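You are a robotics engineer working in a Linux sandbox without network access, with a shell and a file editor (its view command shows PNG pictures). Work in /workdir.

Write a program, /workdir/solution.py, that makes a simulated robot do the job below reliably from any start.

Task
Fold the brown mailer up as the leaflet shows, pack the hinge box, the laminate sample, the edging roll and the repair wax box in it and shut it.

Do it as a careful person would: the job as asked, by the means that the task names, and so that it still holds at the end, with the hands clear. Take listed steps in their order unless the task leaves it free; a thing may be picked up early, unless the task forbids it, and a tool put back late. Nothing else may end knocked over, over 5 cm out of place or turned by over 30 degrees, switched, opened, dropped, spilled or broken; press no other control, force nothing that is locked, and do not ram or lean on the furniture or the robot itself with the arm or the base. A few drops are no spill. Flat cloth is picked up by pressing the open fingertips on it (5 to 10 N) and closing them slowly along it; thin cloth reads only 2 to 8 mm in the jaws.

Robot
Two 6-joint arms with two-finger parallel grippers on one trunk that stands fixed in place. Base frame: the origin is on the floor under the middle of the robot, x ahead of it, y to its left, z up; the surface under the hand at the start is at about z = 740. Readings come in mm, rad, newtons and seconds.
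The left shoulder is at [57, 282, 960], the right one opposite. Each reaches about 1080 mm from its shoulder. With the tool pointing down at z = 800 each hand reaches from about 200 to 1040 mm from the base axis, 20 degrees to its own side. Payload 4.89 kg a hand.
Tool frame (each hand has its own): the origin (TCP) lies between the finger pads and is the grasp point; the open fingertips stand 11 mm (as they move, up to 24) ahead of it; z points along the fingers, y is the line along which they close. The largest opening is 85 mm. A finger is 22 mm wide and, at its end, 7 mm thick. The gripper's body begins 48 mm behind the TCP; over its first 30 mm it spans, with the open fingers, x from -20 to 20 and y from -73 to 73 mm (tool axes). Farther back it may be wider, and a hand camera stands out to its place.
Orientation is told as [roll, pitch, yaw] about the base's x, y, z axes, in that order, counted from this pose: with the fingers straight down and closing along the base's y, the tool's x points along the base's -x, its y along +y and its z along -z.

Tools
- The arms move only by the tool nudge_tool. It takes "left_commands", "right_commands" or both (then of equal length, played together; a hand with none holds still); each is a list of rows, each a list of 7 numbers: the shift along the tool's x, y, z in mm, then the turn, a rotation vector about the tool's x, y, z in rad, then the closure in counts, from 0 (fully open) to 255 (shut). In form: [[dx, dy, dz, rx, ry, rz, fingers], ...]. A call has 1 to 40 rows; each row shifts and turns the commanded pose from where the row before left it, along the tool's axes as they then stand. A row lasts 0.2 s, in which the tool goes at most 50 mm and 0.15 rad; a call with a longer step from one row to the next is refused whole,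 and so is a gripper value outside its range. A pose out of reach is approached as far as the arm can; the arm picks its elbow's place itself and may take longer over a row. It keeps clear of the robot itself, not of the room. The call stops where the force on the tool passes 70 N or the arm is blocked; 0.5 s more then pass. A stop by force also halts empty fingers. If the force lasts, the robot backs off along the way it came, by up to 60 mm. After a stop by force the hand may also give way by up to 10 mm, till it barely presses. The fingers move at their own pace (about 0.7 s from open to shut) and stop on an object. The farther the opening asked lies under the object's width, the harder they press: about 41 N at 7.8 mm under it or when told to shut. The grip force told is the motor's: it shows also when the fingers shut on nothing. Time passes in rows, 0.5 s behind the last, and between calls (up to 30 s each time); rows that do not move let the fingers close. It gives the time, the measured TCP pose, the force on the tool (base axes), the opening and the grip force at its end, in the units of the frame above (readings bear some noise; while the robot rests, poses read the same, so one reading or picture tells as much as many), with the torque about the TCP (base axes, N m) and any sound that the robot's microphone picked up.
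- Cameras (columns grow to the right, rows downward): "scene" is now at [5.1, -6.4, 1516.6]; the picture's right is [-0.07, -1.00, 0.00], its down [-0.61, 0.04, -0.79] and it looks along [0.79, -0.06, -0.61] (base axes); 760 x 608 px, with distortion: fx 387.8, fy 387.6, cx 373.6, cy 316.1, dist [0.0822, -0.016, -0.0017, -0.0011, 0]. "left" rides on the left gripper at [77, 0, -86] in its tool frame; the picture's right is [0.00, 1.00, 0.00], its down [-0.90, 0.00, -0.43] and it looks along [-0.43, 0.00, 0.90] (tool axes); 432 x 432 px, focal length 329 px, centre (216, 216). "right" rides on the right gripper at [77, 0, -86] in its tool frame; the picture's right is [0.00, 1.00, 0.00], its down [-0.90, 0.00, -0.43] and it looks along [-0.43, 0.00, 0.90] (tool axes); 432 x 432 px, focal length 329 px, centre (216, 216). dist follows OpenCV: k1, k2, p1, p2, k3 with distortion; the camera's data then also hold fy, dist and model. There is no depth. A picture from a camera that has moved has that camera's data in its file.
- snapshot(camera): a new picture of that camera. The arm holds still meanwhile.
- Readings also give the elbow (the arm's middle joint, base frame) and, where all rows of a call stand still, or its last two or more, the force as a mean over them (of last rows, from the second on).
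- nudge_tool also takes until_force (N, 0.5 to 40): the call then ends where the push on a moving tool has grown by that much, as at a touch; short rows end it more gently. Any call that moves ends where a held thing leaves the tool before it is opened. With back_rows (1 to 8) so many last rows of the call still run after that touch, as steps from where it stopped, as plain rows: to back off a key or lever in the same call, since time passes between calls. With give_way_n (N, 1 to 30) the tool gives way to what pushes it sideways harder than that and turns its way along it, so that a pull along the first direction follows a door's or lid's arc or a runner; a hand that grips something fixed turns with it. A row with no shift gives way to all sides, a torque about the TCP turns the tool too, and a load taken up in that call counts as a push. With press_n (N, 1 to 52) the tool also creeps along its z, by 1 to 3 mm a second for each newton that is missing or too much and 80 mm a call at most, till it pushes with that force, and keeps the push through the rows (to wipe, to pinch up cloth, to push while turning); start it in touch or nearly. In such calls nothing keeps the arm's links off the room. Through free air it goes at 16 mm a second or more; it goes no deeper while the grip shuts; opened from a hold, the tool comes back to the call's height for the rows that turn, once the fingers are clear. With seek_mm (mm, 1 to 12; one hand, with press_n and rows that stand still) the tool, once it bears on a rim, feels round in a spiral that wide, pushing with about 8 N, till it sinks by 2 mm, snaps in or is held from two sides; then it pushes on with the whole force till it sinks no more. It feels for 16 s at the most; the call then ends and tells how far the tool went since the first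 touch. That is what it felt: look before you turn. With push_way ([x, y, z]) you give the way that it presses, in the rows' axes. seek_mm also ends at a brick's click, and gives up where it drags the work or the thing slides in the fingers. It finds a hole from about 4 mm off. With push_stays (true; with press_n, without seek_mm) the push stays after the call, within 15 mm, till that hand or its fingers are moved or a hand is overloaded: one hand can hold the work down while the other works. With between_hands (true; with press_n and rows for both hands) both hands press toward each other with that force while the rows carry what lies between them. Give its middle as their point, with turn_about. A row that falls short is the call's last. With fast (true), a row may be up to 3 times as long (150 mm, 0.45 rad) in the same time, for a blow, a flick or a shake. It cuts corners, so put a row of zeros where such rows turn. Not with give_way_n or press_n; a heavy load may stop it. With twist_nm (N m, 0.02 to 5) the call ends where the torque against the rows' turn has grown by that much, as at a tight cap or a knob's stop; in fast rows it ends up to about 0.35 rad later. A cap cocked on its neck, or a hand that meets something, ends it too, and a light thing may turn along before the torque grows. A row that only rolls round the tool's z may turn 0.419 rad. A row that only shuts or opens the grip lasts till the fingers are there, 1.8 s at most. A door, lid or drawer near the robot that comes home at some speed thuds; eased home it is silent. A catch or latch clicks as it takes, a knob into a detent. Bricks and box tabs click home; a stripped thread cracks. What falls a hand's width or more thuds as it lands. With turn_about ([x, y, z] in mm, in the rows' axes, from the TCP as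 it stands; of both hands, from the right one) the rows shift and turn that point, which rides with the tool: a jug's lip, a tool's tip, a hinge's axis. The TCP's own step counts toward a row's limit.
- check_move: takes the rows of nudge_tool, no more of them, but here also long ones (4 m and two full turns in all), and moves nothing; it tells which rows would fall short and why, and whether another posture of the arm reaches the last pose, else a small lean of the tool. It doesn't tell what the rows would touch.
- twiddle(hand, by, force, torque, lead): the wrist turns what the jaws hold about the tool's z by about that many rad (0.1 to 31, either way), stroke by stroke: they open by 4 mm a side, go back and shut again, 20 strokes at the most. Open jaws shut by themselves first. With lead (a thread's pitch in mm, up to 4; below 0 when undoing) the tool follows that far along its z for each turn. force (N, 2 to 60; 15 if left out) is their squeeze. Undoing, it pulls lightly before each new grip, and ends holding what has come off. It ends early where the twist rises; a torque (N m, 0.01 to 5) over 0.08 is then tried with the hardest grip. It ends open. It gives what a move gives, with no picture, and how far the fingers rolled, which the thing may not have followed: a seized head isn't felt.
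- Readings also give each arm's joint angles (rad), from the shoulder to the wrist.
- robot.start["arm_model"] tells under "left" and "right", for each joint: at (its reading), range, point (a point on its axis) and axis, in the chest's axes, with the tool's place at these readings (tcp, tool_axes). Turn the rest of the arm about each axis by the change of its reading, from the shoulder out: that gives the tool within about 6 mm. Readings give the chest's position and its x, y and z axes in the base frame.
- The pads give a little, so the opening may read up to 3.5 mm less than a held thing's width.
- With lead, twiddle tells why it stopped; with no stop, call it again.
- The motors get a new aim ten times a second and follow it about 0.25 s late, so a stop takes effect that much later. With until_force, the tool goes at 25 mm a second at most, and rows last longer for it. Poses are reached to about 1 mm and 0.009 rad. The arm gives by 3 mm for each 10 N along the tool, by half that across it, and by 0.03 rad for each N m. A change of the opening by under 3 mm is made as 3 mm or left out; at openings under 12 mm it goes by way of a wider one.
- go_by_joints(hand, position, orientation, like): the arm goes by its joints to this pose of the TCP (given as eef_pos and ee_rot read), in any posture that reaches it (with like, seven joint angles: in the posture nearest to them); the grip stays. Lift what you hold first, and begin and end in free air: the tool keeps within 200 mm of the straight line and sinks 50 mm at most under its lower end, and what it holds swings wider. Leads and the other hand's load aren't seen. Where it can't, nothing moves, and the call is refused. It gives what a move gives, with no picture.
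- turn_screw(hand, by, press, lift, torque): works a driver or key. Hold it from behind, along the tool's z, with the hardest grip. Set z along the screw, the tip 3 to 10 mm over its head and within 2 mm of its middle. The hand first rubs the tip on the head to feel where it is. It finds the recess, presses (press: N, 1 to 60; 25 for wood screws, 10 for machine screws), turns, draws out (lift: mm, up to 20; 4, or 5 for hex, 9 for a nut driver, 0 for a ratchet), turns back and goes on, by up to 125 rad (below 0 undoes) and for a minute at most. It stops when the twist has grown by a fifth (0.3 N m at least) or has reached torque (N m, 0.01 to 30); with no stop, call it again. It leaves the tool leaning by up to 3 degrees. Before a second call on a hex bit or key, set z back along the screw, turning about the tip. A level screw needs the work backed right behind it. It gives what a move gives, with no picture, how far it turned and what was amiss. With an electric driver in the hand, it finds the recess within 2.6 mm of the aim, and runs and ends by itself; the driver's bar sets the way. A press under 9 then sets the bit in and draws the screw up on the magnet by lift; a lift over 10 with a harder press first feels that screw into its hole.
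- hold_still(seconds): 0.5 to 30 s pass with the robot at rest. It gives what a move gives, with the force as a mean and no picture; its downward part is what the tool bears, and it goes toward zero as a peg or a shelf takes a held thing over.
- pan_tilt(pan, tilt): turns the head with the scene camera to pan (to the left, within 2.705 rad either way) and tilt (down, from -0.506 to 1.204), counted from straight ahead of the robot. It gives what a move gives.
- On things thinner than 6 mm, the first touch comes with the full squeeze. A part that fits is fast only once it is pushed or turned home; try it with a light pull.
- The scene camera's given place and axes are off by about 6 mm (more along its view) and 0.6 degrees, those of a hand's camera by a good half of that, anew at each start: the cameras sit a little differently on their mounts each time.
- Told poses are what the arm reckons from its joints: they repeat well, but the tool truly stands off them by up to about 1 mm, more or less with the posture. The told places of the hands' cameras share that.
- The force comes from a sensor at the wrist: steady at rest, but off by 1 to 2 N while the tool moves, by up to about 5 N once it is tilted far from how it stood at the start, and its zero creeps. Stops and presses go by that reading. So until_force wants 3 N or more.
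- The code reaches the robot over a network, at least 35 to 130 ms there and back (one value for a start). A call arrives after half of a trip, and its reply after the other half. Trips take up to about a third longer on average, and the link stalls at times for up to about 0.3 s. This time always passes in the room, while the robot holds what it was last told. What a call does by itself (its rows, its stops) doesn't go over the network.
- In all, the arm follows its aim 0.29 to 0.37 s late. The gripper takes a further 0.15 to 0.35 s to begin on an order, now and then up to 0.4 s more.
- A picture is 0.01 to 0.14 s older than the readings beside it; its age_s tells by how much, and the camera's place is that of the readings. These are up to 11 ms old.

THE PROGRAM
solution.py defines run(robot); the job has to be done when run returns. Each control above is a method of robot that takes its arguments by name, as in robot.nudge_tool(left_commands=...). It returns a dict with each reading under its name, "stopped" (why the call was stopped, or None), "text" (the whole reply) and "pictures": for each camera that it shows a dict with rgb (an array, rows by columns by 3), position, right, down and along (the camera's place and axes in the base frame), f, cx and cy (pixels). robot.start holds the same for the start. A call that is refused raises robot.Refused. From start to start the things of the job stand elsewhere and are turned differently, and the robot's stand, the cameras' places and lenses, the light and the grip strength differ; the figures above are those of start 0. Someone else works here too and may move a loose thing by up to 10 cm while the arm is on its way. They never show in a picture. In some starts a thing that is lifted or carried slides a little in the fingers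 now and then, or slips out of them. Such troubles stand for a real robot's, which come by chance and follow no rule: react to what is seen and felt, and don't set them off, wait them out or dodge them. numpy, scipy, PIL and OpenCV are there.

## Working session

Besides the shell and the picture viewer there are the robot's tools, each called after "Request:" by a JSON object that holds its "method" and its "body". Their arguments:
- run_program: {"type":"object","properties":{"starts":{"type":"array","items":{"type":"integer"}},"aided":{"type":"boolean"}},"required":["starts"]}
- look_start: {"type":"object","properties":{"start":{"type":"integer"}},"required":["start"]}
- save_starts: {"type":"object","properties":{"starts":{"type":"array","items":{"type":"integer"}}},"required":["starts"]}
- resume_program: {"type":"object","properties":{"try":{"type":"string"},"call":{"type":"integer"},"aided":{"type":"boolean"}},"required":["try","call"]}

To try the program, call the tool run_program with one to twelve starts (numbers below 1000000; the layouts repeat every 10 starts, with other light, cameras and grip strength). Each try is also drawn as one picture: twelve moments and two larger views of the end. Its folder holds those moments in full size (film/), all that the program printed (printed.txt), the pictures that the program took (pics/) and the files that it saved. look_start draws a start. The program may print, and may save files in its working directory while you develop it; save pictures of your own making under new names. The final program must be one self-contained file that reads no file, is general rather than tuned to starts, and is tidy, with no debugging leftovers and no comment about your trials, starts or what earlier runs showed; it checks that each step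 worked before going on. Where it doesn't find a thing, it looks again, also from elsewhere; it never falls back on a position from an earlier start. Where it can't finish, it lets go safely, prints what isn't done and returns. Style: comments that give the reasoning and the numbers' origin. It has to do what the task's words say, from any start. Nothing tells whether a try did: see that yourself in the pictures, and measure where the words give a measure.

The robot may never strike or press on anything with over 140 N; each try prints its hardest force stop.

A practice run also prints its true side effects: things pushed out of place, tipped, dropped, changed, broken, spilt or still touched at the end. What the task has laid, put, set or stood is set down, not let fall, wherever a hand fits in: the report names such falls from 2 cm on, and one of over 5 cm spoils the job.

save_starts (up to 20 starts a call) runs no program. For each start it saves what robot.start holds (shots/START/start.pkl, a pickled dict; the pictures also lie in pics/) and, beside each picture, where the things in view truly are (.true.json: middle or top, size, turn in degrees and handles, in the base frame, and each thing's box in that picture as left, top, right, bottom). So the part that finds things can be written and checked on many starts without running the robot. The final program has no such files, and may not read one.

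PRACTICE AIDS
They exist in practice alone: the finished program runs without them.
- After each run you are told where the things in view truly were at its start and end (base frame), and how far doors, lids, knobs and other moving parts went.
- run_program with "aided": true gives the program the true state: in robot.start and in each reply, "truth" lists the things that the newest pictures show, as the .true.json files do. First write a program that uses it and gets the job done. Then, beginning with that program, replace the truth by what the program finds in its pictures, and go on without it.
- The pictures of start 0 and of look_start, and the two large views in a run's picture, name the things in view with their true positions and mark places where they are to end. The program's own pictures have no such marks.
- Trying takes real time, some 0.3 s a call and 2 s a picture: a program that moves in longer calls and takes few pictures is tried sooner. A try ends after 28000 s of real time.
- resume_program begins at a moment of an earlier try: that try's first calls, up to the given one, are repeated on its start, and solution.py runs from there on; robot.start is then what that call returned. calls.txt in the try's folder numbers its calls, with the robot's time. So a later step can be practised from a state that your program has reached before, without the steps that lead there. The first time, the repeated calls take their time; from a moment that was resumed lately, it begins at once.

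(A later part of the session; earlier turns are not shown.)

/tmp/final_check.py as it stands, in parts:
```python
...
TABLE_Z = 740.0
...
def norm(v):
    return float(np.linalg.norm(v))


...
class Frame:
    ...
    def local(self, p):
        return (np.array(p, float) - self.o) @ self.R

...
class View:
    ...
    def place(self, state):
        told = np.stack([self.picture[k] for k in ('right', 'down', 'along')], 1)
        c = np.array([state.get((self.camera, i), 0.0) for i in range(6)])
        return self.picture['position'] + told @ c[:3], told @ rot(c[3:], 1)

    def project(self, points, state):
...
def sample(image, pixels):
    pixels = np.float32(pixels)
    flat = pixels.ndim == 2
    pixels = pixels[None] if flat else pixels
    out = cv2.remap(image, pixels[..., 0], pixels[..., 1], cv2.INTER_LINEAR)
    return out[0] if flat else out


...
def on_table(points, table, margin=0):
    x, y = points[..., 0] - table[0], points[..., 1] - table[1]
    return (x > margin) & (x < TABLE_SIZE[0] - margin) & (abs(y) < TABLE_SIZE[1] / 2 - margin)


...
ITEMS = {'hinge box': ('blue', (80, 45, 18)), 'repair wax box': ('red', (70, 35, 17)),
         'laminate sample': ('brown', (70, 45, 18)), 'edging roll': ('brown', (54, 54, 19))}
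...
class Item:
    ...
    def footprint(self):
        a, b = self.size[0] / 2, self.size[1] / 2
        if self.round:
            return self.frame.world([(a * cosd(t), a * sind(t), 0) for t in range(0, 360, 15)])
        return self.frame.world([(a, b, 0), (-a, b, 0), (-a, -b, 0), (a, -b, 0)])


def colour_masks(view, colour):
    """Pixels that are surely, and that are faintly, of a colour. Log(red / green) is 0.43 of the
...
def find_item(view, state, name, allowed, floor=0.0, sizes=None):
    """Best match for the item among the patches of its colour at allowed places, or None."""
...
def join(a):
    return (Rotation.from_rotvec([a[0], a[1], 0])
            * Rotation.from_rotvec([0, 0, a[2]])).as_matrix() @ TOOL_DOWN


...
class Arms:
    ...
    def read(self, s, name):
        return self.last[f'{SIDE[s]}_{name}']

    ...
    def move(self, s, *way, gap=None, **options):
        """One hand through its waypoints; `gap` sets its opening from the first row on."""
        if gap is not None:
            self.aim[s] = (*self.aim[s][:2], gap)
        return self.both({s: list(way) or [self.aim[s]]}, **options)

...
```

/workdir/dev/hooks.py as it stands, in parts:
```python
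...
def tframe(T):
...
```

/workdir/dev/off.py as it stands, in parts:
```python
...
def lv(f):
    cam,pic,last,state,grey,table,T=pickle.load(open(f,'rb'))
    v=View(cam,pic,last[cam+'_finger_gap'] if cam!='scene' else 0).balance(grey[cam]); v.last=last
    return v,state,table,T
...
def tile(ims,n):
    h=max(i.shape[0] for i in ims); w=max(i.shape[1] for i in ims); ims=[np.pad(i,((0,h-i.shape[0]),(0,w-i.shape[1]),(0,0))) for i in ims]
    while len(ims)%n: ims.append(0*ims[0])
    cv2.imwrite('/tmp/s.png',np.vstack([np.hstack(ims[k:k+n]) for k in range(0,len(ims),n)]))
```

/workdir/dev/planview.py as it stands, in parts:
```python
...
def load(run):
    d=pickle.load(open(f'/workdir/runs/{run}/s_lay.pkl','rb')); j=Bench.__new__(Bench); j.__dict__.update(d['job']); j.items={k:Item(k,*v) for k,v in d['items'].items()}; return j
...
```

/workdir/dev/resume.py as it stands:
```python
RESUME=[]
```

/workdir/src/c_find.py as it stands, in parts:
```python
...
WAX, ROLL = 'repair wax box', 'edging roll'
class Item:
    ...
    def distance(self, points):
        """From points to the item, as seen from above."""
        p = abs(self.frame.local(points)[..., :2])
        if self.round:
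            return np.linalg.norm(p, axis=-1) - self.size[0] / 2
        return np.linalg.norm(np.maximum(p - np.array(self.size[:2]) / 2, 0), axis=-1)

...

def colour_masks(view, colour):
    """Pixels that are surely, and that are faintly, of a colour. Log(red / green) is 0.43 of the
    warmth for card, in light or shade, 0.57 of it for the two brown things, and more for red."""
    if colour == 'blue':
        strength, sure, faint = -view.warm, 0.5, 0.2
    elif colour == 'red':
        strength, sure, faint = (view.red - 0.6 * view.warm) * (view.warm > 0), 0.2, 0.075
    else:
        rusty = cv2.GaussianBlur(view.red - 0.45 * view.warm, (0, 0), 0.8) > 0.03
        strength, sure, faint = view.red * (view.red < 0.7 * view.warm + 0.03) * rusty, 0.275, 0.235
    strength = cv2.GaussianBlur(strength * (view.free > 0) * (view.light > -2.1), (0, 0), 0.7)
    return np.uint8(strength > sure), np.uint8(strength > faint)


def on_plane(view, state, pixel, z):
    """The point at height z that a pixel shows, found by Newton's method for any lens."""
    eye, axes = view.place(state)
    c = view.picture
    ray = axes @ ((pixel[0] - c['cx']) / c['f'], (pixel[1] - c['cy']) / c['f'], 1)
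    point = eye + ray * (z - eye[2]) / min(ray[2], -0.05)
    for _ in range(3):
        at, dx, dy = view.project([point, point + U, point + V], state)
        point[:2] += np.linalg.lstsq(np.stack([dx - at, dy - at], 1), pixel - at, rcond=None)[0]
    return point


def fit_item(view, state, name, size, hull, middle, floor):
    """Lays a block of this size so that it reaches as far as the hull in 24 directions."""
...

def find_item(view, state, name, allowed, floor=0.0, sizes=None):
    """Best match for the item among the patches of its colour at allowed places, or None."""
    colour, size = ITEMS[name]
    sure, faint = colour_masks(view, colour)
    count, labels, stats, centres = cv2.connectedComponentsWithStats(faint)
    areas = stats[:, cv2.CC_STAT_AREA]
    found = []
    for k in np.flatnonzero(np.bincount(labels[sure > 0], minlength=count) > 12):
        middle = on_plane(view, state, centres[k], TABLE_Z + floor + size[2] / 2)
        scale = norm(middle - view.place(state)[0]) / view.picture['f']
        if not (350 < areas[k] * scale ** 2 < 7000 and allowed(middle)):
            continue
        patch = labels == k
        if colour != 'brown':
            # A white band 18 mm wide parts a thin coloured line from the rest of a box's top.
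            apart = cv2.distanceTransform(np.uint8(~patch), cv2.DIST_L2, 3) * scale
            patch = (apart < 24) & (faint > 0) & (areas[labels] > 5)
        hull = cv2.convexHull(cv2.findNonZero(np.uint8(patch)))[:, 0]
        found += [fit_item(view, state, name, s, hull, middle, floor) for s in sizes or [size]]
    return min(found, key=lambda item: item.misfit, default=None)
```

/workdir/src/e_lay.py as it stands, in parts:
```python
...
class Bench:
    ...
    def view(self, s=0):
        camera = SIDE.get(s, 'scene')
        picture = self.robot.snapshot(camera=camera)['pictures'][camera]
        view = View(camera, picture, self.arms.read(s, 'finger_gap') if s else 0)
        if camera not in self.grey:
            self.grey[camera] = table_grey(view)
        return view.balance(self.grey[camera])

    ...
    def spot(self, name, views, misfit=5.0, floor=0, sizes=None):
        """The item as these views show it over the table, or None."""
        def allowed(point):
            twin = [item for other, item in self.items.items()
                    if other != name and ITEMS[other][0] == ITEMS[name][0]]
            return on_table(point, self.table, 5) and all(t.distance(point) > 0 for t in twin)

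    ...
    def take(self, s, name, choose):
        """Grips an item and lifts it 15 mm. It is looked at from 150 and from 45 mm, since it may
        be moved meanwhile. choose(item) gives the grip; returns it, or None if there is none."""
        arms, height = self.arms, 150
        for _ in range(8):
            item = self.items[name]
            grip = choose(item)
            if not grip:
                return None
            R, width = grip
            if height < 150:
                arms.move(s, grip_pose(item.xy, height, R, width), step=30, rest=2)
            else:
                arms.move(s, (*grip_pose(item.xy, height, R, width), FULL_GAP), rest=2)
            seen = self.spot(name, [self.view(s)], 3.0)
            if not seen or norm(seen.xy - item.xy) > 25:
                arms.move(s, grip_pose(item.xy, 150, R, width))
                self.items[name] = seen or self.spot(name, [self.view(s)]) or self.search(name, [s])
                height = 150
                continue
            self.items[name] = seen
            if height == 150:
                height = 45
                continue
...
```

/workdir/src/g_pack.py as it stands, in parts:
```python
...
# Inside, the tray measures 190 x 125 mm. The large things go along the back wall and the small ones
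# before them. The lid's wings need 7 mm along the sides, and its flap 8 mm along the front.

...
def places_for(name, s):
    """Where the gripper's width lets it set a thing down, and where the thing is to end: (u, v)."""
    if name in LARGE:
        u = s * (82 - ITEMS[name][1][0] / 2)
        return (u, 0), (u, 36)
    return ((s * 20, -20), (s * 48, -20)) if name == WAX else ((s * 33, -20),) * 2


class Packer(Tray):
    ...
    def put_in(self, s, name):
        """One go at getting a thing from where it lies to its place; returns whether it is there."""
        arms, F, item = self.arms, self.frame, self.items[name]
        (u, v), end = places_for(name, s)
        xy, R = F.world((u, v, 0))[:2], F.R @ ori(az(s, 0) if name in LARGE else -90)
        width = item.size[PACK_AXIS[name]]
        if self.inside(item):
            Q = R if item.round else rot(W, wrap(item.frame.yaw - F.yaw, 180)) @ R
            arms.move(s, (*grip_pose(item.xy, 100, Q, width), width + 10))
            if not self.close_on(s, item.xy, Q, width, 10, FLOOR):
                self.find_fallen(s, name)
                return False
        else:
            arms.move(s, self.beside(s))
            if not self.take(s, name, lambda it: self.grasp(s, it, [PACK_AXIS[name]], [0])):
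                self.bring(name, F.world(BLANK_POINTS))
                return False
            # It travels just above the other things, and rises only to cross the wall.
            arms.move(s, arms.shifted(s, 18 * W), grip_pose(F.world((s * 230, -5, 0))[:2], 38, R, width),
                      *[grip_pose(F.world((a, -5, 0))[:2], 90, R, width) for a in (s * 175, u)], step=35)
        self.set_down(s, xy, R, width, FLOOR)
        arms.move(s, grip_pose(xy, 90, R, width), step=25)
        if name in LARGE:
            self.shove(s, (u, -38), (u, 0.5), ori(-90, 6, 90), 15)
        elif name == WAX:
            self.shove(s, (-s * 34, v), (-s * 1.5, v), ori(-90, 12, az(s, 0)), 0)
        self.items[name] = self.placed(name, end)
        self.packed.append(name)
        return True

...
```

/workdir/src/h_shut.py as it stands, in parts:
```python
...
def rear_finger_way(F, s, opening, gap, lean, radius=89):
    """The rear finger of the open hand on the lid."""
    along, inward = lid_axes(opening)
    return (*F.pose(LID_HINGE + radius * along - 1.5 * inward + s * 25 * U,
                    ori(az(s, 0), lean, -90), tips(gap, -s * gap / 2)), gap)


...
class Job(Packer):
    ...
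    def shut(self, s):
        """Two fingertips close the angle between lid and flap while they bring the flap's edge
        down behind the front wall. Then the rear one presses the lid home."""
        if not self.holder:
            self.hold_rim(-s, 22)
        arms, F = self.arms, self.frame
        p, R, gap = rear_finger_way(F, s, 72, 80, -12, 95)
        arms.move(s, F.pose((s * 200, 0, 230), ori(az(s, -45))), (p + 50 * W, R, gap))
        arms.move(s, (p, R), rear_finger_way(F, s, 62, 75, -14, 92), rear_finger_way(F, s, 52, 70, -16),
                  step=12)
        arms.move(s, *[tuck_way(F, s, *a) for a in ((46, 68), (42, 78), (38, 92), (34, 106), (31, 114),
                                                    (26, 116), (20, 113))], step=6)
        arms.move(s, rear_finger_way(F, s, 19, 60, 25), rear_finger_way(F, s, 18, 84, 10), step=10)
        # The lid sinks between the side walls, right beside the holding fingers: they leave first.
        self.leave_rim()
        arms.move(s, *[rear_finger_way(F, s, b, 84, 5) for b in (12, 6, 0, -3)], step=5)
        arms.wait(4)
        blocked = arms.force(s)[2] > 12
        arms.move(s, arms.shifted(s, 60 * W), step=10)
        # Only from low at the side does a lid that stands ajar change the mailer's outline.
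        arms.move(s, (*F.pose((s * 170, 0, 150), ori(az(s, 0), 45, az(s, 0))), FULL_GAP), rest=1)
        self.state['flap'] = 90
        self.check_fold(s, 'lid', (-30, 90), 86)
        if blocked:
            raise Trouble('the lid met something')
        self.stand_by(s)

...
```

```bash
cd /workdir && for n in 33 29; do echo == $n; sed -n '/#### step lower/,$p' runs/059_start$n/log.txt | sed -E 's/ [lr](iw|ow|wt|be|fe)=[0-9/-]+//g; s/ bw=[0-9/]+//' | grep -E "shut|##|lower_lid:.*l=[4-9]" | cut -c1-190 | head -30; done
```

```text
== 33
#### step lower after call 453
455 lower_lid:1637 L[-107,-13,65]F[-2,0,35] R[11,56,177]F[0,1,0] | [0,-1,1]y-0 fw=90 llw=94 l=8 rlw=90 tf=54
456 lower_lid:1638 L[-107,-13,65]F[-2,-1,35] R[11,-27,127]F[0,2,2] | [0,-1,1]y-0 fw=90 llw=94 l=57 rlw=90 tf=54
457 lower_lid:1640 L[-107,-13,65]F[-2,-1,35] | [0,-1,1]y-0 fw=90 llw=94 l=57 rlw=90 tf=54
464 t=754 ## look [479] frame err [-0.3, 1.4] -0.3 at [-3.2, 37.9] 1.5 fw=89/90 llw=93/94 l=31/32 rlw=92/90 tf=55/54
#### step shut after call 464
465 shut:1657 L[-107,-13,65]F[-1,0,34] R[26,-6,216]F[-1,0,0]g80/0 | [0,-1,1]y-0 fw=90 llw=94 l=32 rlw=90 tf=54
466 shut:1658 L[-107,-13,65]F[-2,0,35] R[26,-23,148]F[-1,-1,1]g70/1 | [0,-1,1]y-0 fw=90 llw=94 l=38 rlw=90 tf=58
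467 shut:1660 L[-107,-13,65]F[-1,0,35] R[26,-36,87]F[1,-4,2]g42/1 | [0,-1,1]y-0 fw=90 llw=94 l=66 rlw=90 tf=112
468 shut:1662 L[-107,-13,65]F[-2,0,34] R[26,-60,88]F[0,1,2] | [0,-1,1]y-0 fw=90 llw=94 l=68 rlw=90 tf=61
473 shut:1665 R[26,-63,63]F[0,1,9] | [1,-1,1]y-0 fw=90 llw=94 l=86 rlw=90 tf=50
474 shut:1666 R[26,-63,63]F[1,1,9] | [1,-1,1]y-0 fw=91 llw=94 l=86 rlw=90 tf=50
475 shut:1668 R[26,-67,120]F[0,1,0]g84/0 | [1,-2,1]y-0 fw=91 llw=94 l=54 rlw=90 tf=50
476 shut:1670 R[180,0,161]F[2,-1,-1]g84/0 | [3,0,1]y2 llw=94 l=49 rlw=90 tf=52
478 t=787 ## look [665] frame err [-0.8, 0.8] -0.0 at [-0.5, 39.3] 3.1 llw=92/94 l=48/49 rlw=92/90 tf=90/52
483 t=794 ## look [738] frame err [-0.2, 1.6] 0.1 at [-0.5, 39.3] 3.1 llw=93/94 l=46/49 rlw=91/90 tf=90/52
487 shut:1657 L[-107,-12,64]F[-2,-1,32] R[27,-5,217]F[-1,0,0]g80/0 | [0,-2,1]y-0 fw=91 llw=94 l=49 rlw=90 tf=52
488 shut:1658 L[-107,-12,64]F[-2,-1,32] R[26,-23,148]F[-2,0,0]g70/0 | [0,-2,1]y-0 fw=91 llw=94 l=49 rlw=90 tf=52
489 shut:1660 L[-107,-12,64]F[-2,0,32] R[27,-37,87]F[1,-5,1]g42/2 | [0,-2,1]y-0 fw=91 llw=94 l=78 rlw=90 tf=106
490 shut:1662 L[-107,-12,64]F[-2,0,32] R[26,-61,88]F[0,0,0] | [0,-2,1]y-0 fw=90 llw=94 l=78 rlw=90 tf=98
495 shut:1665 R[26,-62,69]F[2,4,16] | [0,-1,1]y-0 fw=90 llw=94 l=83 rlw=90 tf=96
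496 shut:1666 R[26,-62,69]F[2,3,16] | [0,-1,1]y-0 fw=90 llw=95 l=82 rlw=90 tf=96
497 shut:1668 R[26,-66,119]F[0,0,0] | [0,-1,1]y-0 fw=90 llw=95 l=82 rlw=90 tf=97
498 shut:1670 R[181,0,162]F[2,-1,-1] | [0,-1,1]y-0 llw=95 l=82 rlw=90 tf=97
500 t=834 ## look [651] frame err [-0.8, 0.8] 0.1 at [-0.2, 39.5] 3.0 llw=92/95 l=82/82 rlw=91/90 tf=90/97
505 t=840 ## look [613] frame err [-0.5, 1.8] 0.2 at [-0.2, 39.7] 3.0 llw=92/95 l=83/82 rlw=91/90 tf=92/97
509 shut:1657 L[-107,-12,64]F[-1,0,33] R[26,-6,218]F[-1,0,0]g80/0 | [0,-1,1]y-0 fw=90 llw=94 l=82 rlw=90 tf=97
510 shut:1658 L[-107,-12,64]F[-1,0,32] R[26,-23,148]F[-1,0,0]g70/0 | [0,-1,1]y-0 fw=90 llw=94 l=82 rlw=90 tf=97
511 shut:1660 L[-107,-12,64]F[-1,0,32] R[26,-34,87]F[2,1,1]g41/0 | [0,-1,1]y-0 fw=90 llw=94 l=87 rlw=90 tf=92
512 shut:1662 L[-107,-12,64]F[-1,0,32] R[26,-60,89]F[0,0,0]g84/0 | [0,-1,1]y-0 fw=90 llw=94 l=88 rlw=90 tf=91
== 29
#### step lower after call 458
460 lower_lid:1637 L[-109,-11,64]F[-2,-4,34] R[9,59,174]F[1,2,0] | [-2,1,1]y0 fw=90 llw=93 l=8 rlw=93 tf=55
461 lower_lid:1638 L[-109,-11,64]F[-2,-4,34] R[8,-24,126]F[0,3,1] | [-2,1,1]y0 fw=90 llw=93 l=57 rlw=93 tf=55
462 lower_lid:1640 L[-109,-11,64]F[-2,-4,34] | [-2,1,1]y0 fw=90 llw=93 l=57 rlw=93 tf=55
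469 t=849 ## look [443] frame err [1.5, -0.5] -0.2 at [3.2, 39.7] 1.5 fw=92/90 llw=87/93 l=30/32 rlw=94/93 tf=55/55
#### step shut after call 469
470 shut:1657 L[-109,-12,64]F[-1,-3,34] R[23,-1,215]F[0,0,0]g80/0 | [-2,1,1]y1 fw=90 llw=93 l=32 rlw=93 tf=55
471 shut:1658 L[-109,-11,64]F[-2,-3,34] R[23,-20,147]F[-1,0,0]g70/1 | [-2,1,1]y1 fw=90 llw=93 l=38 rlw=93 tf=58
472 shut:1660 L[-109,-11,64]F[-2,-3,33] R[23,-35,87]F[1,-1,3]g43/3 | [-2,1,1]y1 fw=90 llw=93 l=67 rlw=93 tf=111
473 shut:1662 L[-109,-11,64]F[-1,-3,33] R[23,-59,88]F[0,2,2] | [-1,1,1]y1 fw=90 llw=93 l=68 rlw=93 tf=61
478 shut:1665 R[23,-62,64]F[1,3,11] | [-1,1,1]y1 fw=91 llw=93 l=86 rlw=93 tf=49
479 shut:1666 R[23,-62,64]F[1,3,11] | [-1,1,1]y1 fw=91 llw=93 l=87 rlw=93 tf=49
480 shut:1668 R[24,-64,119]F[-1,1,-1] | [-1,1,1]y1 fw=91 llw=93 l=55 rlw=93 tf=49
481 shut:1670 R[178,2,161]F[-1,1,1] | [1,3,1]y3 llw=93 l=47 rlw=93 tf=53
483 t=882 ## look [658] frame err [1.8, -1.4] -0.1 at [5.9, 41.8] 3.3 llw=87/93 l=46/47 rlw=94/93 tf=90/53
488 t=888 ## look [683] frame err [1.3, -0.6] -0.1 at [5.9, 41.8] 3.3 llw=87/93 l=43/47 rlw=94/93 tf=90/53
492 shut:1657 L[-107,-12,64]F[-3,-4,33] R[24,0,215]F[-1,1,0]g80/0 | [-1,1,1]y1 fw=91 llw=93 l=47 rlw=93 tf=53
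493 shut:1658 L[-107,-12,64]F[-3,-4,32] R[24,-20,148]F[-1,0,0]g70/0 | [-1,1,1]y1 fw=91 llw=93 l=47 rlw=93 tf=53
494 shut:1660 L[-107,-12,64]F[-2,-3,32] R[24,-35,86]F[0,-2,2]g42/2 | [-1,2,1]y1 fw=91 llw=93 l=76 rlw=93 tf=102
495 shut:1662 L[-107,-12,64]F[-2,-3,32] R[24,-59,89]F[0,1,0] | [-1,2,1]y1 fw=90 llw=93 l=75 rlw=93 tf=99
500 shut:1665 R[25,-64,60]F[0,-1,3] | [-1,2,1]y1 fw=90 llw=93 l=92 rlw=93 tf=88
501 shut:1666 | [-1,2,1]y1 fw=90 llw=93 l=92 rlw=93 tf=88
502 shut:1668 R[24,-64,119]F[0,1,-1] | [-1,2,1]y1 fw=90 llw=93 l=92 rlw=93 tf=88
503 shut:1670 R[178,3,161]F[-1,1,1] | [-1,2,1]y1 llw=93 l=92 rlw=93 tf=88
505 t=928 ## look [638] frame err [2.6, -1.7] -0.4 at [6.0, 43.3] 4.2 fw=90/90 llw=87/93 l=87/92 rlw=94/93
```

```bash
cd /workdir && for d in runs/055_start* runs/058_start37 runs/059_start*; do grep -E " shut:" $d/log.txt | sed -n '3,4p' | sed -E 's/ [lr](iw|ow|wt|be|fe|lw)=[0-9/-]+//g' | tr '\n' ' ' | sed -E "s#^#${d#runs/} #; s/[0-9]+ shut:[0-9]+ //g; s/[LR]\[-?10[0-9],-1[0-9],6[0-9]\]F\[[-0-9,]+\] ?//g; s/TEXT.*//" | cut -c1-220; echo; done | grep .; cat > /tmp/v.py <<'EOF'
exec(open('/workdir/dev/off.py').read())
ims=[]
for n in (407,410):
    v,st,table,T=lv(f'/workdir/runs/059_start38/v{n}.pkl'); im=v.picture['rgb'][...,::-1].copy(); sure,faint=colour_masks(v,'brown')
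    ims+=[im,np.dstack([faint*120+sure*130]*3).astype(np.uint8)]
    it=find_item(v,st,'laminate sample',lambda p:on_table(p,table,5)); print(it and (it.xy,it.misfit),T['laminate sample']['centre'])
tile(ims,4)
EOF
python3 /tmp/v.py
```

```text
055_start22 R[23,-35,85]F[2,-1,1]g42/3 | [-2,0,1]y-0 fw=90 l=68 tf=114 R[23,-58,88]F[0,2,2] | [-2,0,1]y-0 fw=90 l=68 tf=103 
055_start23 L[-110,-12,64]F[-1,0,33] R[25,-33,83]F[-3,-3,0]g43/3 | [-1,-1,1]y1 fw=90 l=68 tf=116 L[-110,-12,64]F[-1,0,33] R[26,-58,85]F[-1,1,0] | [-1,-1,1]y1 fw=90 l=70 tf=103 
055_start25 L[-24,-37,85]F[0,-3,2]g42/2 | [-1,1,1]y1 fw=90 l=68 tf=110 L[-25,-61,86]F[0,0,0] | [-1,1,1]y1 fw=90 l=70 tf=103 
055_start26 L[-25,-36,86]F[0,-3,0]g42/1 R[110,-12,64]F[5,0,35] | [1,0,1]y-0 fw=90 l=69 tf=110 L[-25,-60,89]F[-1,3,2] R[110,-12,64]F[5,0,35] | [1,0,1]y-0 fw=89 l=67 tf=102 
055_start27 L[-25,-35,85]F[1,-2,2]g43/3 | [-1,0,1]y-0 fw=90 l=68 tf=112 L[-25,-60,87]F[0,3,3] | [-1,0,1]y-0 fw=89 l=69 tf=102 
055_start28 R[24,-36,86]F[-2,-2,3]g41/2 | [0,1,1]y-0 fw=90 l=70 tf=111 R[24,-60,87]F[-1,2,1]g84/1 | [0,1,1]y-0 fw=90 l=71 tf=102 
058_start37 L[-24,-36,84]F[-2,-4,2]g43/4 | [0,-1,1]y1 fw=90 l=69 tf=112 L[-23,-60,86]F[0,2,2] | [0,-1,1]y1 fw=89 l=70 tf=102 
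059_start29 R[23,-35,87]F[1,-1,3]g43/3 | [-2,1,1]y1 fw=90 l=67 tf=111 R[23,-59,88]F[0,2,2] | [-1,1,1]y1 fw=90 l=68 tf=61 
059_start30 R[25,-36,84]F[1,-3,3]g42/1 | [0,0,1]y1 fw=90 l=70 tf=111 R[25,-60,87]F[1,2,3] | [0,0,1]y1 fw=90 l=70 tf=102 
059_start31 R[24,-34,85]F[2,-4,1]g42/1 | [0,0,1]y1 fw=90 l=68 tf=113 R[24,-60,85]F[1,-1,0]g84/0 | [0,0,1]y1 fw=90 l=72 tf=102 
059_start32 R[24,-35,84]F[-1,-4,3]g42/1 | [0,-1,1]y0 fw=90 l=70 tf=115 R[24,-59,86]F[-1,3,2] | [0,-1,1]y0 fw=89 l=69 tf=103 
059_start33 R[26,-36,87]F[1,-4,2]g42/1 | [0,-1,1]y-0 fw=90 l=66 tf=112 R[26,-60,88]F[0,1,2] | [0,-1,1]y-0 fw=90 l=68 tf=61 
059_start34 L[-25,-36,85]F[-1,-4,2]g42/1 | [-1,0,1]y-0 fw=90 l=70 tf=111 L[-25,-59,87]F[-1,3,2] | [-1,0,1]y-0 fw=90 l=70 tf=102 
059_start35 L[-25,-36,85]F[2,-2,4]g42/2 R[110,-13,63]F[1,-1,28] | [1,1,1]y1 fw=90 l=71 tf=108 L[-24,-61,87]F[1,3,4] R[110,-13,63]F[1,-1,28] | [1,1,1]y1 fw=89 l=70 tf=102 
059_start36 L[-25,-37,85]F[2,-4,2]g42/1 R[110,-13,64]F[3,0,32] | [0,1,1]y-0 fw=90 l=70 tf=109 L[-24,-61,87]F[1,2,2] R[110,-13,64]F[3,0,32] | [0,1,1]y-0 fw=89 l=70 tf=102 
059_start39 R[24,-37,86]F[0,-3,2]g41/1 | [0,0,1]y-0 fw=90 l=69 tf=111 R[25,-61,88]F[-1,1,0] | [0,0,1]y-0 fw=90 l=69 tf=103 
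(array([ 636.95365455, -416.77101481]), 1.2556911080737234) [637.0, -414.0, 749.0]
(array([ 630.26160257, -426.01405071]), 9.769840800815242) [637.0, -414.0, 749.0]
```

View /tmp/s.png

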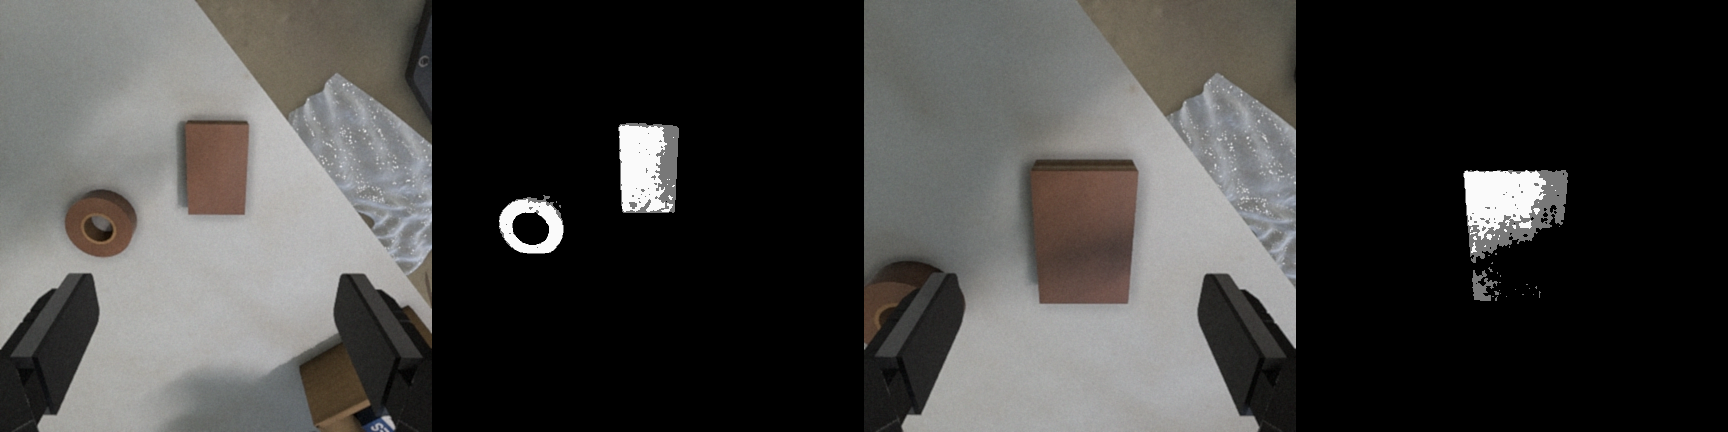

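```bash
cd /workdir && cat > /tmp/v.py <<'EOF'
exec(open('/workdir/dev/off.py').read())
for d in sorted(glob.glob('runs/05[3589]_start*')):
    fs=sorted(glob.glob(d+'/v*.pkl')); seen={}
    if len(fs)<40: continue
    for f in fs[-45:]:
        T=pickle.load(open(f,'rb'))[-1]; F=tframe(T)
        if not F or T.get('lid',{}).get('now',0)>10: continue
        for n in ITEMS:
            if n in T and abs(F.local(T[n]['centre'])[:2]).max()<90:
                it=Item(n,ITEMS[n][1],*T[n]['centre'][:2],T[n]['yaw']); p=F.local(it.footprint()); s=np.sign(p[:,0].mean())
                seen[n]=f"{n[0]} u{(s*p[:,0]).min():3.0f}..{(s*p[:,0]).max():3.0f} v{p[:,1].min():4.0f}..{p[:,1].max():3.0f}"
    print(d[5:],' | '.join(seen[k] for k in sorted(seen)))
v,st,table,T=lv('/workdir/runs/059_start38/v410.pkl')
for y in (180,220,250,280,295): print(y,[(round(float(v.red[y,x]),2),round(float(v.warm[y,x]),2)) for x in (185,220,255)])
EOF
python3 /tmp/v.py
```

```text
053_start1 e u  7.. 61 v -47..  7 | h u -0.. 80 v  12.. 57 | l u 13.. 83 v  14.. 59 | r u 10.. 81 v -37.. -2
053_start2 e u  7.. 60 v -47..  7 | h u  1.. 81 v  13.. 58 | l u 12.. 82 v  12.. 57 | r u 12.. 83 v -38.. -2
053_start3 e u  6.. 60 v -47..  7 | h u  1.. 82 v  11.. 57 | l u  9.. 80 v  13.. 58 | r u 12.. 82 v -40.. -4
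053_start6 e u  7.. 61 v -48..  6 | h u  1.. 81 v  11.. 56 | l u 10.. 80 v  12.. 57 | r u 11.. 81 v -40.. -4
053_start7 e u  6.. 60 v -50..  3 | h u -1.. 80 v  10.. 56 | l u 12.. 82 v  14.. 59 | r u 13.. 83 v -38.. -1
053_start9 e u  8.. 62 v -48..  6 | h u  3.. 84 v  13.. 59 | l u 13.. 83 v  15.. 60 | r u 15.. 86 v -37.. -1
055_start20 
055_start21 
055_start22 e u  7.. 61 v -50..  4 | h u -0.. 80 v  12.. 57 | l u 12.. 82 v  13.. 58 | r u 11.. 82 v -39.. -1
055_start23 e u  9.. 63 v -47..  7 | h u  1.. 82 v  14.. 61 | l u 14.. 85 v  14.. 60 | r u 13.. 84 v -35..  2
055_start24 
055_start25 e u  6.. 60 v -48..  6 | h u  1.. 81 v  12.. 57 | l u 13.. 83 v  13.. 58 | r u 11.. 82 v -40.. -3
055_start26 e u  6.. 60 v -47..  7 | h u  0.. 81 v  12.. 57 | l u 11.. 82 v  13.. 58 | r u 13.. 83 v -37.. -2
055_start27 e u  8.. 61 v -49..  5 | h u  1.. 81 v  12.. 57 | l u 13.. 84 v  12.. 59 | r u 12.. 83 v -41.. -3
055_start28 e u  6.. 60 v -47..  7 | h u  2.. 82 v  14.. 59 | l u 13.. 83 v  16.. 61 | r u 12.. 83 v -37.. -0
058_start37 e u  7.. 61 v -47..  7 | h u  0.. 81 v  13.. 58 | l u 10.. 81 v  14.. 59 | r u 11.. 82 v -39.. -3
059_start29 e u  7.. 60 v -48..  6 | h u -0.. 80 v  12.. 58 | l u 10.. 80 v  12.. 57 | r u 10.. 81 v -40.. -3
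059_start30 e u  6.. 60 v -48..  6 | h u  1.. 81 v  12.. 57 | l u 10.. 80 v  14.. 59 | r u 14.. 84 v -39.. -3
059_start31 e u  7.. 61 v -48..  6 | h u  2.. 82 v  13.. 58 | l u 11.. 81 v  14.. 59 | r u 11.. 82 v -38.. -3
059_start32 e u  6.. 60 v -50..  4 | h u  1.. 82 v  12.. 58 | l u 12.. 82 v  15.. 60 | r u 11.. 81 v -37.. -1
059_start33 e u  6.. 60 v -50..  4 | h u  5.. 86 v  14.. 60 | l u 11.. 82 v  13.. 59 | r u 13.. 84 v -41.. -4
059_start34 e u  8.. 62 v -49..  5 | h u -1.. 80 v  13.. 58 | l u 12.. 83 v  14.. 60 | r u 10.. 80 v -36.. -1
059_start35 e u  7.. 61 v -50..  4 | h u  0.. 81 v  10.. 55 | l u  9.. 80 v  10.. 56 | r u 12.. 83 v -43.. -6
059_start36 e u  8.. 61 v -48..  6 | h u -1.. 79 v  12.. 57 | l u 13.. 83 v  14.. 60 | r u 12.. 83 v -39.. -2
059_start38 h u  0.. 81 v  12.. 58 | r u 10.. 81 v -37.. -1
059_start39 e u  7.. 61 v -49..  5 | h u  2.. 83 v  13.. 59 | l u 13.. 84 v  13.. 59 | r u 11.. 82 v -39.. -2
180 [(0.31, 0.49), (0.28, 0.43), (0.26, 0.34)]
220 [(0.27, 0.42), (0.28, 0.41), (0.23, 0.33)]
250 [(0.24, 0.36), (0.21, 0.28), (0.19, 0.24)]
280 [(0.23, 0.36), (0.24, 0.3), (0.22, 0.26)]
295 [(0.26, 0.34), (0.25, 0.31), (0.25, 0.3)]
```

```bash
cd /workdir && cp -r src /tmp/src_old && python3 - <<'EOF'
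def sub(p,old,new):
    t=open(p).read(); assert t.count(old)==1,(p,old); open(p,'w').write(t.replace(old,new))
p='src/c_find.py'; t=open(p).read()
a=t.index('def colour_masks'); b=t.index('def on_plane')
t=t[:a]+'''def colour_masks(view, colour):
    """Pixels that are surely of a colour, and one or two masks of those that are faintly so.
    Log(red / green) is 0.43 of the warmth for card, in light or shade, 0.57 of it for the two
    brown things (up to 0.85 under a sheen, which also pales them), and more for red."""
    def over(strength, level):
        usable = (view.free > 0) * (view.light > -2.1)
        return np.uint8(cv2.GaussianBlur(strength * usable, (0, 0), 0.7) > level)

    if colour == 'blue':
        return over(-view.warm, 0.5), [over(-view.warm, 0.2)]
    if colour == 'red':
        red = (view.red - 0.6 * view.warm) * (view.warm > 0)
        return over(red, 0.2), [over(red, 0.075)]
    rusty = view.red * (cv2.GaussianBlur(view.red - 0.45 * view.warm, (0, 0), 0.8) > 0.03)
    matt, glossy = (rusty * (view.red < k * view.warm + 0.03) for k in (0.7, 0.85))
    return over(matt, 0.275), [over(matt, 0.235), over(glossy, 0.17)]


'''+t[b:]
a=t.index('def find_item')
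t=t[:a]+'''def patches(view, state, name, allowed, floor):
    """Hull and middle of each patch of the item's colour and about its size at an allowed place."""
    colour, size = ITEMS[name]
    sure, masks = colour_masks(view, colour)
    for faint in masks:
        count, labels, stats, centres = cv2.connectedComponentsWithStats(faint)
        areas = stats[:, cv2.CC_STAT_AREA]
        for k in np.flatnonzero(np.bincount(labels[sure > 0], minlength=count) > 12):
            middle = on_plane(view, state, centres[k], TABLE_Z + floor + size[2] / 2)
            scale = norm(middle - view.place(state)[0]) / view.picture['f']
            if not (350 < areas[k] * scale ** 2 < 7000 and allowed(middle)):
                continue
            patch = labels == k
            if colour != 'brown':
                # A white band 18 mm wide parts a thin coloured line from the rest of a box's top.
                apart = cv2.distanceTransform(np.uint8(~patch), cv2.DIST_L2, 3) * scale
                patch = (apart < 24) & (faint > 0) & (areas[labels] > 5)
            yield cv2.convexHull(cv2.findNonZero(np.uint8(patch)))[:, 0], middle


def find_item(view, state, name, allowed, floor=0.0, sizes=None):
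    """The best match for the item in a view, or None."""
    found = [fit_item(view, state, name, size, hull, middle, floor)
             for hull, middle in patches(view, state, name, allowed, floor)
             for size in sizes or [ITEMS[name][1]]]
    return min(found, key=lambda item: item.misfit, default=None)
'''
open(p,'w').write(t)
sub('src/e_lay.py',"""        for _ in range(8):
            item = self.items[name]
            grip = choose(item)""","""        for go in range(10):
            item = self.items[name]
            grip = choose(item)""")
sub('src/e_lay.py',"""            seen = self.spot(name, [self.view(s)], 3.0)
""","""            seen = self.spot(name, [self.view(s)], 3.0 if go < 4 else 5.0)
            if go >= 4 and height < 150:
                seen = seen or item     # glare can spoil the close look; the high one has to do
""")
sub('src/g_pack.py',"u = s * (82 - ITEMS","u = s * (80 - ITEMS")
sub('src/g_pack.py',"((s * 20, -20), (s * 48, -20))","((s * 20, -20), (s * 45, -20))")
sub('src/g_pack.py',"(-s * 1.5, v)","(-s * 4.5, v)")
sub('src/g_pack.py',"The lid's wings need 7 mm along the sides, and its flap 8 mm along the front.","The lid's wings lean in and need 10 mm along the sides; its flap needs 8 mm in front.")
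sub('src/h_shut.py',"""        arms.move(s, rear_finger_way(F, s, 19, 60, 25), rear_finger_way(F, s, 18, 84, 10), step=10)
""","""        # The flap's edge is only 7 mm down behind the wall: it goes deeper before the fingers open.
        arms.move(s, rear_finger_way(F, s, 15, 42, 22), step=6)
        arms.move(s, rear_finger_way(F, s, 14, 60, 15), rear_finger_way(F, s, 14, 84, 10), step=10)
""")
sub('src/h_shut.py',"for b in (12, 6, 0, -3)]","for b in (10, 5, 0, -3)]")
EOF
./mk; cat > dev/itemreg.py <<'EOF'
exec(open('/workdir/dev/off.py').read())
from multiprocessing import Pool
new=find_item; G=dict(globals()); exec(open('/tmp/src_old/c_find.py').read(),G); old=G['find_item']
def one(f):
    v,st,table,T=lv(f); out=[]
    if v.camera=='scene' or table is None or (v.camera,0) not in st: return out
    for n in ('laminate sample',ROLL):
        if n not in T or T[n]['tilt']>3: continue
        c=np.array(T[n]['centre']); it=Item(n,ITEMS[n][1],*c[:2],T[n]['yaw']); px=v.project(it.footprint()+18*W,st)
        if sample(v.free,px).min()<.99 or norm(c-v.place(st)[0])>400 or v.last[v.camera+'_finger_gap']<80: continue
        fl=3*(c[2]>751); r=[]
        for fn in (old,new):
            g=fn(v,st,n,lambda p:norm((p-c)[:2])<45,fl); r+=[it.distance(g.footprint()).max() if g else 99,g.misfit if g else 99]
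        out.append((f[5:],n[0],fl,*r))
    return out
R=[r for o in Pool(8).map(one,sorted(glob.glob('runs/05[3589]_start*/v*.pkl')),20) for r in o]
for n in 'le':
  for fl in (0,3):
    A=np.array([r[3:] for r in R if r[1]==n and r[2]==fl]); print(n,fl,len(A),'median',np.median(A,0).round(1),'p90',np.percentile(A,90,axis=0).round(1),'misfit>3',(A[:,1]>3).sum(),(A[:,3]>3).sum(),'bad accepted',((A[:,0]>4)&(A[:,1]<3)).sum(),((A[:,2]>4)&(A[:,3]<3)).sum())
for r in R:
    if r[5]>r[3]+1.5 and r[5]>3: print(r[:3],np.round(r[3:],1))
EOF
time python3 dev/itemreg.py | head -30
```

```text
l 0 86 median [1.8 0.9 1.8 0.6] p90 [3.5 1.2 3.2 0.8] misfit>3 4 0 bad accepted 3 2
l 3 99 median [11.8  4.  11.7  3.9] p90 [99. 99. 99. 99.] misfit>3 52 52 bad accepted 2 2
e 0 89 median [1.6 1.1 1.5 0.6] p90 [3.7 1.8 2.9 0.9] misfit>3 2 2 bad accepted 1 0
e 3 76 median [27.3 10.4 22.7  9.2] p90 [99. 99. 99. 99.] misfit>3 43 43 bad accepted 11 11
('055_start25/v323.pkl', 'e', np.int64(0)) [1.5 1.9 3.2 0.9]
('059_start32/v354.pkl', 'e', np.int64(3)) [27.  10.  32.3  9.9]
('059_start39/v435.pkl', 'e', np.int64(3)) [31.6 10.8 42.1 10.7]
real	0m22.940s
user	0m40.781s
sys	0m4.010s
```

```bash
cd /workdir && echo "RESUME=[('059_start33','shut'),('059_start29','shut')]" > dev/resume.py && ./mk
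```

```text
(no output)
```

Request:
{"method": "resume_program", "body": {"try": "059_start33", "call": 464, "aided": true}}

```text
start 33: the program ran to its end; ended at 791 s after 16 calls; force stops 0; side effects: none; picture: runs/060_start33/film.png
truly, at the start (base frame, mm): brown mailer middle [749.0, -76.0, 741.0], turned -103.0 degrees; hinge box middle [742.0, 239.0, 749.0], turned -61.0 degrees; brown mailer inside top [753.0, -77.0, 743.0], turned -103.0 degrees; laminate sample middle [735.0, -385.0, 749.0], turned -33.0 degrees; edging roll middle [958.0, -440.0, 749.0], turned 101.0 degrees; repair wax box middle [966.0, 193.0, 748.0], turned 21.0 degrees; brown mailer right front ear middle [627.0, -180.0, 741.0], turned to -0.0 degrees (shut 90.0, open 0.0); brown mailer right inner wall middle [702.0, -275.0, 741.0], turned to 0.0 degrees (shut 90.0, open 0.0); brown mailer right wall top middle [710.0, -242.0, 741.0], turned to 0.0 degrees (shut 90.0, open 0.0); brown mailer right outer wall middle [718.0, -208.0, 741.0], turned to 0.0 degrees (shut 90.0, open 0.0); brown mailer left inner wall middle [796.0, 122.0, 741.0], turned to 0.0 degrees (shut 90.0, open 0.0); brown mailer front wall middle [656.0, -54.0, 741.0], turned to 0.0 degrees (shut 90.0, open 0.0); brown mailer left front ear middle [687.0, 71.0, 741.0], turned to -0.0 degrees (shut 90.0, open 0.0); brown mailer left wall top middle [788.0, 89.0, 741.0], turned to 0.0 degrees (shut 90.0, open 0.0); brown mailer right back ear middle [811.0, -223.0, 741.0], turned to 0.0 degrees (shut 90.0, open 0.0); brown mailer left outer wall middle [780.0, 55.0, 741.0], turned to 0.0 degrees (shut 90.0, open 0.0)
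truly, at the end (base frame, mm): brown mailer middle [703.0, -78.0, 741.0], turned -89.0 degrees; hinge box middle [739.0, -31.0, 752.0], turned -88.0 degrees; repair wax box middle [679.0, -29.0, 752.0], turned 93.0 degrees; brown mailer left wall top middle [700.0, 23.0, 804.0], turned to 91.6 degrees (shut 90.0, open 0.0); brown mailer right wall top middle [705.0, -178.0, 804.0], turned to 92.7 degrees (shut 90.0, open 0.0); brown mailer left outer wall middle [700.0, 26.0, 773.0], turned to 89.6 degrees (shut 90.0, open 0.0); brown mailer right outer wall middle [705.0, -181.0, 773.0], turned to 89.6 degrees (shut 90.0, open 0.0); brown mailer left lid wing middle [700.0, 13.0, 780.0], turned to 94.0 degrees (shut 90.0, open 0.0); brown mailer left inner wall middle [700.0, 19.0, 773.0], turned to 87.7 degrees (shut 90.0, open 0.0); brown mailer left front ear middle [665.0, 22.0, 772.0], turned to 89.6 degrees (shut 90.0, open 0.0); brown mailer right lid wing middle [705.0, -169.0, 780.0], turned to 90.4 degrees (shut 90.0, open 0.0); brown mailer left back ear middle [735.0, 23.0, 771.0], turned to 89.6 degrees (shut 90.0, open 0.0); brown mailer right inner wall middle [705.0, -174.0, 773.0], turned to 86.6 degrees (shut 90.0, open 0.0); brown mailer lid middle [703.0, -78.0, 803.0], turned to 90.2 degrees (shut 90.0, open 0.0); brown mailer tuck flap middle [641.0, -79.0, 774.0], turned to 89.4 degrees (shut 90.0, open 0.0); brown mailer front wall middle [638.0, -79.0, 773.0], turned to 89.5 degrees (shut 90.0, open 0.0)
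truly, parts that move: brown mailer right front ear turns from 90 (shut) to 0 (open) degrees: -0 at the start, -77.4 to 158.7 on the way, 89.6 at the end; brown mailer right inner wall turns from 90 (shut) to 0 (open) degrees: 0 at the start, 0 to 109.6 on the way, 86.6 at the end; brown mailer right wall top turns from 90 (shut) to 0 (open) degrees: 0 at the start, 0 to 95.6 on the way, 92.7 at the end; brown mailer right outer wall turns from 90 (shut) to 0 (open) degrees: 0 at the start, 0 to 90.4 on the way, 89.6 at the end; brown mailer left inner wall turns from 90 (shut) to 0 (open) degrees: 0 at the start, 0 to 112.9 on the way, 87.7 at the end; brown mailer front wall turns from 90 (shut) to 0 (open) degrees: 0 at the start, -1.9 to 161.8 on the way, 89.5 at the end; brown mailer left front ear turns from 90 (shut) to 0 (open) degrees: -0 at the start, -78.9 to 158.9 on the way, 89.6 at the end; brown mailer left wall top turns from 90 (shut) to 0 (open) degrees: 0 at the start, 0 to 93.9 on the way, 91.6 at the end
resumed 059_start33 shut
done 791.0
```

Request:
{"method": "resume_program", "body": {"try": "059_start29", "call": 469, "aided": true}}

```text
start 29: the program ran to its end; ended at 888 s after 16 calls; force stops 0; side effects: none; picture: runs/061_start29/film.png
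truly, at the start (base frame, mm): brown mailer middle [774.0, -227.0, 741.0], turned 7.0 degrees; hinge box middle [718.0, 123.0, 749.0], turned -128.0 degrees; brown mailer inside top [773.0, -223.0, 743.0], turned 7.0 degrees; laminate sample middle [825.0, -482.0, 749.0], turned 9.0 degrees; edging roll middle [711.0, -457.0, 749.0], turned -171.0 degrees; repair wax box middle [764.0, 251.0, 748.0], turned 131.0 degrees; brown mailer left lid wing middle [634.0, -53.0, 741.0], turned to 0.0 degrees (shut 90.0, open 0.0); brown mailer tuck flap middle [738.0, 50.0, 741.0], turned to -0.0 degrees (shut 90.0, open 0.0); brown mailer left front ear middle [658.0, -337.0, 741.0], turned to -0.0 degrees (shut 90.0, open 0.0); brown mailer left inner wall middle [571.0, -253.0, 741.0], turned to -0.0 degrees (shut 90.0, open 0.0); brown mailer lid middle [749.0, -39.0, 741.0], turned to 0.0 degrees (shut 90.0, open 0.0); brown mailer left wall top middle [605.0, -249.0, 741.0], turned to -0.0 degrees (shut 90.0, open 0.0); brown mailer left outer wall middle [640.0, -244.0, 741.0], turned to -0.0 degrees (shut 90.0, open 0.0); brown mailer left back ear middle [634.0, -150.0, 741.0], turned to 0.0 degrees (shut 90.0, open 0.0); brown mailer front wall middle [786.0, -322.0, 741.0], turned to 0.0 degrees (shut 90.0, open 0.0); brown mailer back wall middle [761.0, -132.0, 741.0], turned to -0.0 degrees (shut 90.0, open 0.0)
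truly, at the end (base frame, mm): brown mailer middle [655.0, -133.0, 741.0], turned -88.0 degrees; hinge box middle [689.0, -91.0, 752.0], turned 92.0 degrees; brown mailer inside top [659.0, -132.0, 743.0], turned -88.0 degrees; repair wax box middle [633.0, -87.0, 751.0], turned 93.0 degrees; brown mailer left wall top middle [652.0, -32.0, 804.0], turned to 92.2 degrees (shut 90.0, open 0.0); brown mailer right wall top middle [658.0, -233.0, 804.0], turned to 91.6 degrees (shut 90.0, open 0.0); brown mailer left outer wall middle [652.0, -29.0, 773.0], turned to 89.6 degrees (shut 90.0, open 0.0); brown mailer right outer wall middle [658.0, -236.0, 773.0], turned to 89.6 degrees (shut 90.0, open 0.0); brown mailer left lid wing middle [653.0, -42.0, 779.0], turned to 93.2 degrees (shut 90.0, open 0.0); brown mailer right lid wing middle [658.0, -223.0, 779.0], turned to 92.9 degrees (shut 90.0, open 0.0); brown mailer right inner wall middle [658.0, -229.0, 773.0], turned to 87.8 degrees (shut 90.0, open 0.0); brown mailer left back ear middle [687.0, -31.0, 771.0], turned to 89.6 degrees (shut 90.0, open 0.0); brown mailer right back ear middle [693.0, -232.0, 771.0], turned to 89.6 degrees (shut 90.0, open 0.0); brown mailer lid middle [656.0, -133.0, 802.0], turned to 91.1 degrees (shut 90.0, open 0.0); brown mailer tuck flap middle [594.0, -134.0, 772.0], turned to 88.5 degrees (shut 90.0, open 0.0); brown mailer front wall middle [591.0, -134.0, 773.0], turned to 89.3 degrees (shut 90.0, open 0.0)
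truly, parts that move: brown mailer left lid wing turns from 90 (shut) to 0 (open) degrees: 0 at the start, 0 to 160.7 on the way, 93.2 at the end; brown mailer tuck flap turns from 90 (shut) to 0 (open) degrees: -0 at the start, -0 to 111.2 on the way, 88.5 at the end; brown mailer left front ear turns from 90 (shut) to 0 (open) degrees: -0 at the start, -78.9 to 159.2 on the way, 89.6 at the end; brown mailer left inner wall turns from 90 (shut) to 0 (open) degrees: -0 at the start, -0 to 115.1 on the way, 87.1 at the end; brown mailer lid turns from 90 (shut) to 0 (open) degrees: 0 at the start, -52.7 to 91.1 on the way, 91.1 at the end; brown mailer left wall top turns from 90 (shut) to 0 (open) degrees: -0 at the start, -0 to 94 on the way, 92.2 at the end; brown mailer left outer wall turns from 90 (shut) to 0 (open) degrees: -0 at the start, -0 to 90.4 on the way, 89.6 at the end; brown mailer left back ear turns from 90 (shut) to 0 (open) degrees: 0 at the start, -78.9 to 157.4 on the way, 89.6 at the end
resumed 059_start29 shut
done 887.9
```

```bash
cd /workdir && for d in runs/060_start33 runs/061_start29; do sed -E 's/ [lr](iw|ow|wt|be|fe)=[0-9/-]+//g' $d/log.txt | grep -E "shut|##" | cut -c1-170 | head -12; done
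```

```text
#### step shut after call 464
465 shut:1669 L[-107,-13,64]F[-1,0,35] R[27,-6,216]F[0,0,0]g80/0 | [0,-1,1]y-0 fw=90 llw=94 l=32 rlw=90 tf=54
466 shut:1670 L[-107,-13,64]F[-2,0,34] R[26,-24,148]F[-1,1,0]g70/0 | [0,-1,1]y-0 llw=94 l=38 rlw=90 tf=57
467 shut:1672 L[-107,-13,64]F[-1,0,35] R[26,-37,87]F[1,-3,2]g42/1 | [0,-1,1]y-0 fw=90 llw=94 l=66 rlw=90 tf=112
468 shut:1675 L[-107,-13,64]F[-2,0,35] R[25,-41,85]F[0,0,2]g42/1 | [0,-1,1]y-0 fw=90 llw=94 l=71 rlw=90 tf=102
469 shut:1676 L[-107,-13,64]F[-1,0,35] R[25,-62,84]F[0,3,2] | [0,-1,1]y-0 fw=90 llw=94 l=71 rlw=90 tf=102
474 shut:1679 R[25,-66,60]F[0,-1,3] | [1,-1,1]y-0 fw=90 l=90 rlw=90 tf=90
475 shut:1680 | [1,-1,1]y-0 fw=90 l=90 rlw=90 tf=89
476 shut:1682 R[26,-66,119]F[0,0,0] | [1,-1,1]y-0 fw=90 l=90 rlw=90 tf=89
477 shut:1684 R[180,0,161]F[2,-1,-1] | [1,-1,1]y-0 llw=94 rlw=90
479 t=787 ## look [672] frame err [-1.7, 0.6] -0.0 at [-2.9, 37.7] 1.4 bw=90/91 llw=93/94 l=88/90 rlw=92/90 tf=90/89
#### step shut after call 469
470 shut:1669 L[-109,-12,64]F[-1,-4,34] R[22,-1,215]F[0,0,0]g80/0 | [-2,1,1]y1 fw=90 llw=93 l=32 rlw=93 tf=55
471 shut:1670 L[-109,-11,64]F[-2,-3,34] R[23,-21,147]F[0,-1,1]g70/1 | [-2,1,1]y1 llw=93 l=38 rlw=93 tf=58
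472 shut:1672 L[-109,-11,64]F[-1,-3,33] R[24,-35,86]F[1,-1,2]g42/2 | [-2,1,1]y1 fw=90 llw=93 l=67 rlw=93 tf=111
473 shut:1675 L[-109,-11,64]F[-2,-3,34] R[23,-39,83]F[1,2,3]g42/1 | [-1,1,1]y1 fw=90 llw=93 l=72 rlw=93 tf=102
474 shut:1676 L[-109,-11,64]F[-1,-3,34] R[24,-60,83]F[0,3,3] | [-1,1,1]y1 fw=90 llw=93 l=72 rlw=93 tf=102
479 shut:1679 R[23,-64,59]F[0,0,4] | [-1,1,1]y1 fw=89 l=91 rlw=93 tf=88
480 shut:1680 | [-1,1,1]y1 fw=89 l=91 rlw=93 tf=88
481 shut:1682 R[24,-64,118]F[0,1,0]g84/0 | [-1,1,1]y1 fw=89 l=91 rlw=93 tf=88
482 shut:1684 R[177,2,161]F[-1,1,0]g84/0 | [-1,1,1]y1 llw=93 rlw=93
484 t=884 ## look [693] frame err [2.0, -1.2] -0.2 at [3.6, 39.8] 1.6 bw=91/91 llw=87/93 l=93/91 rlw=94/93
```

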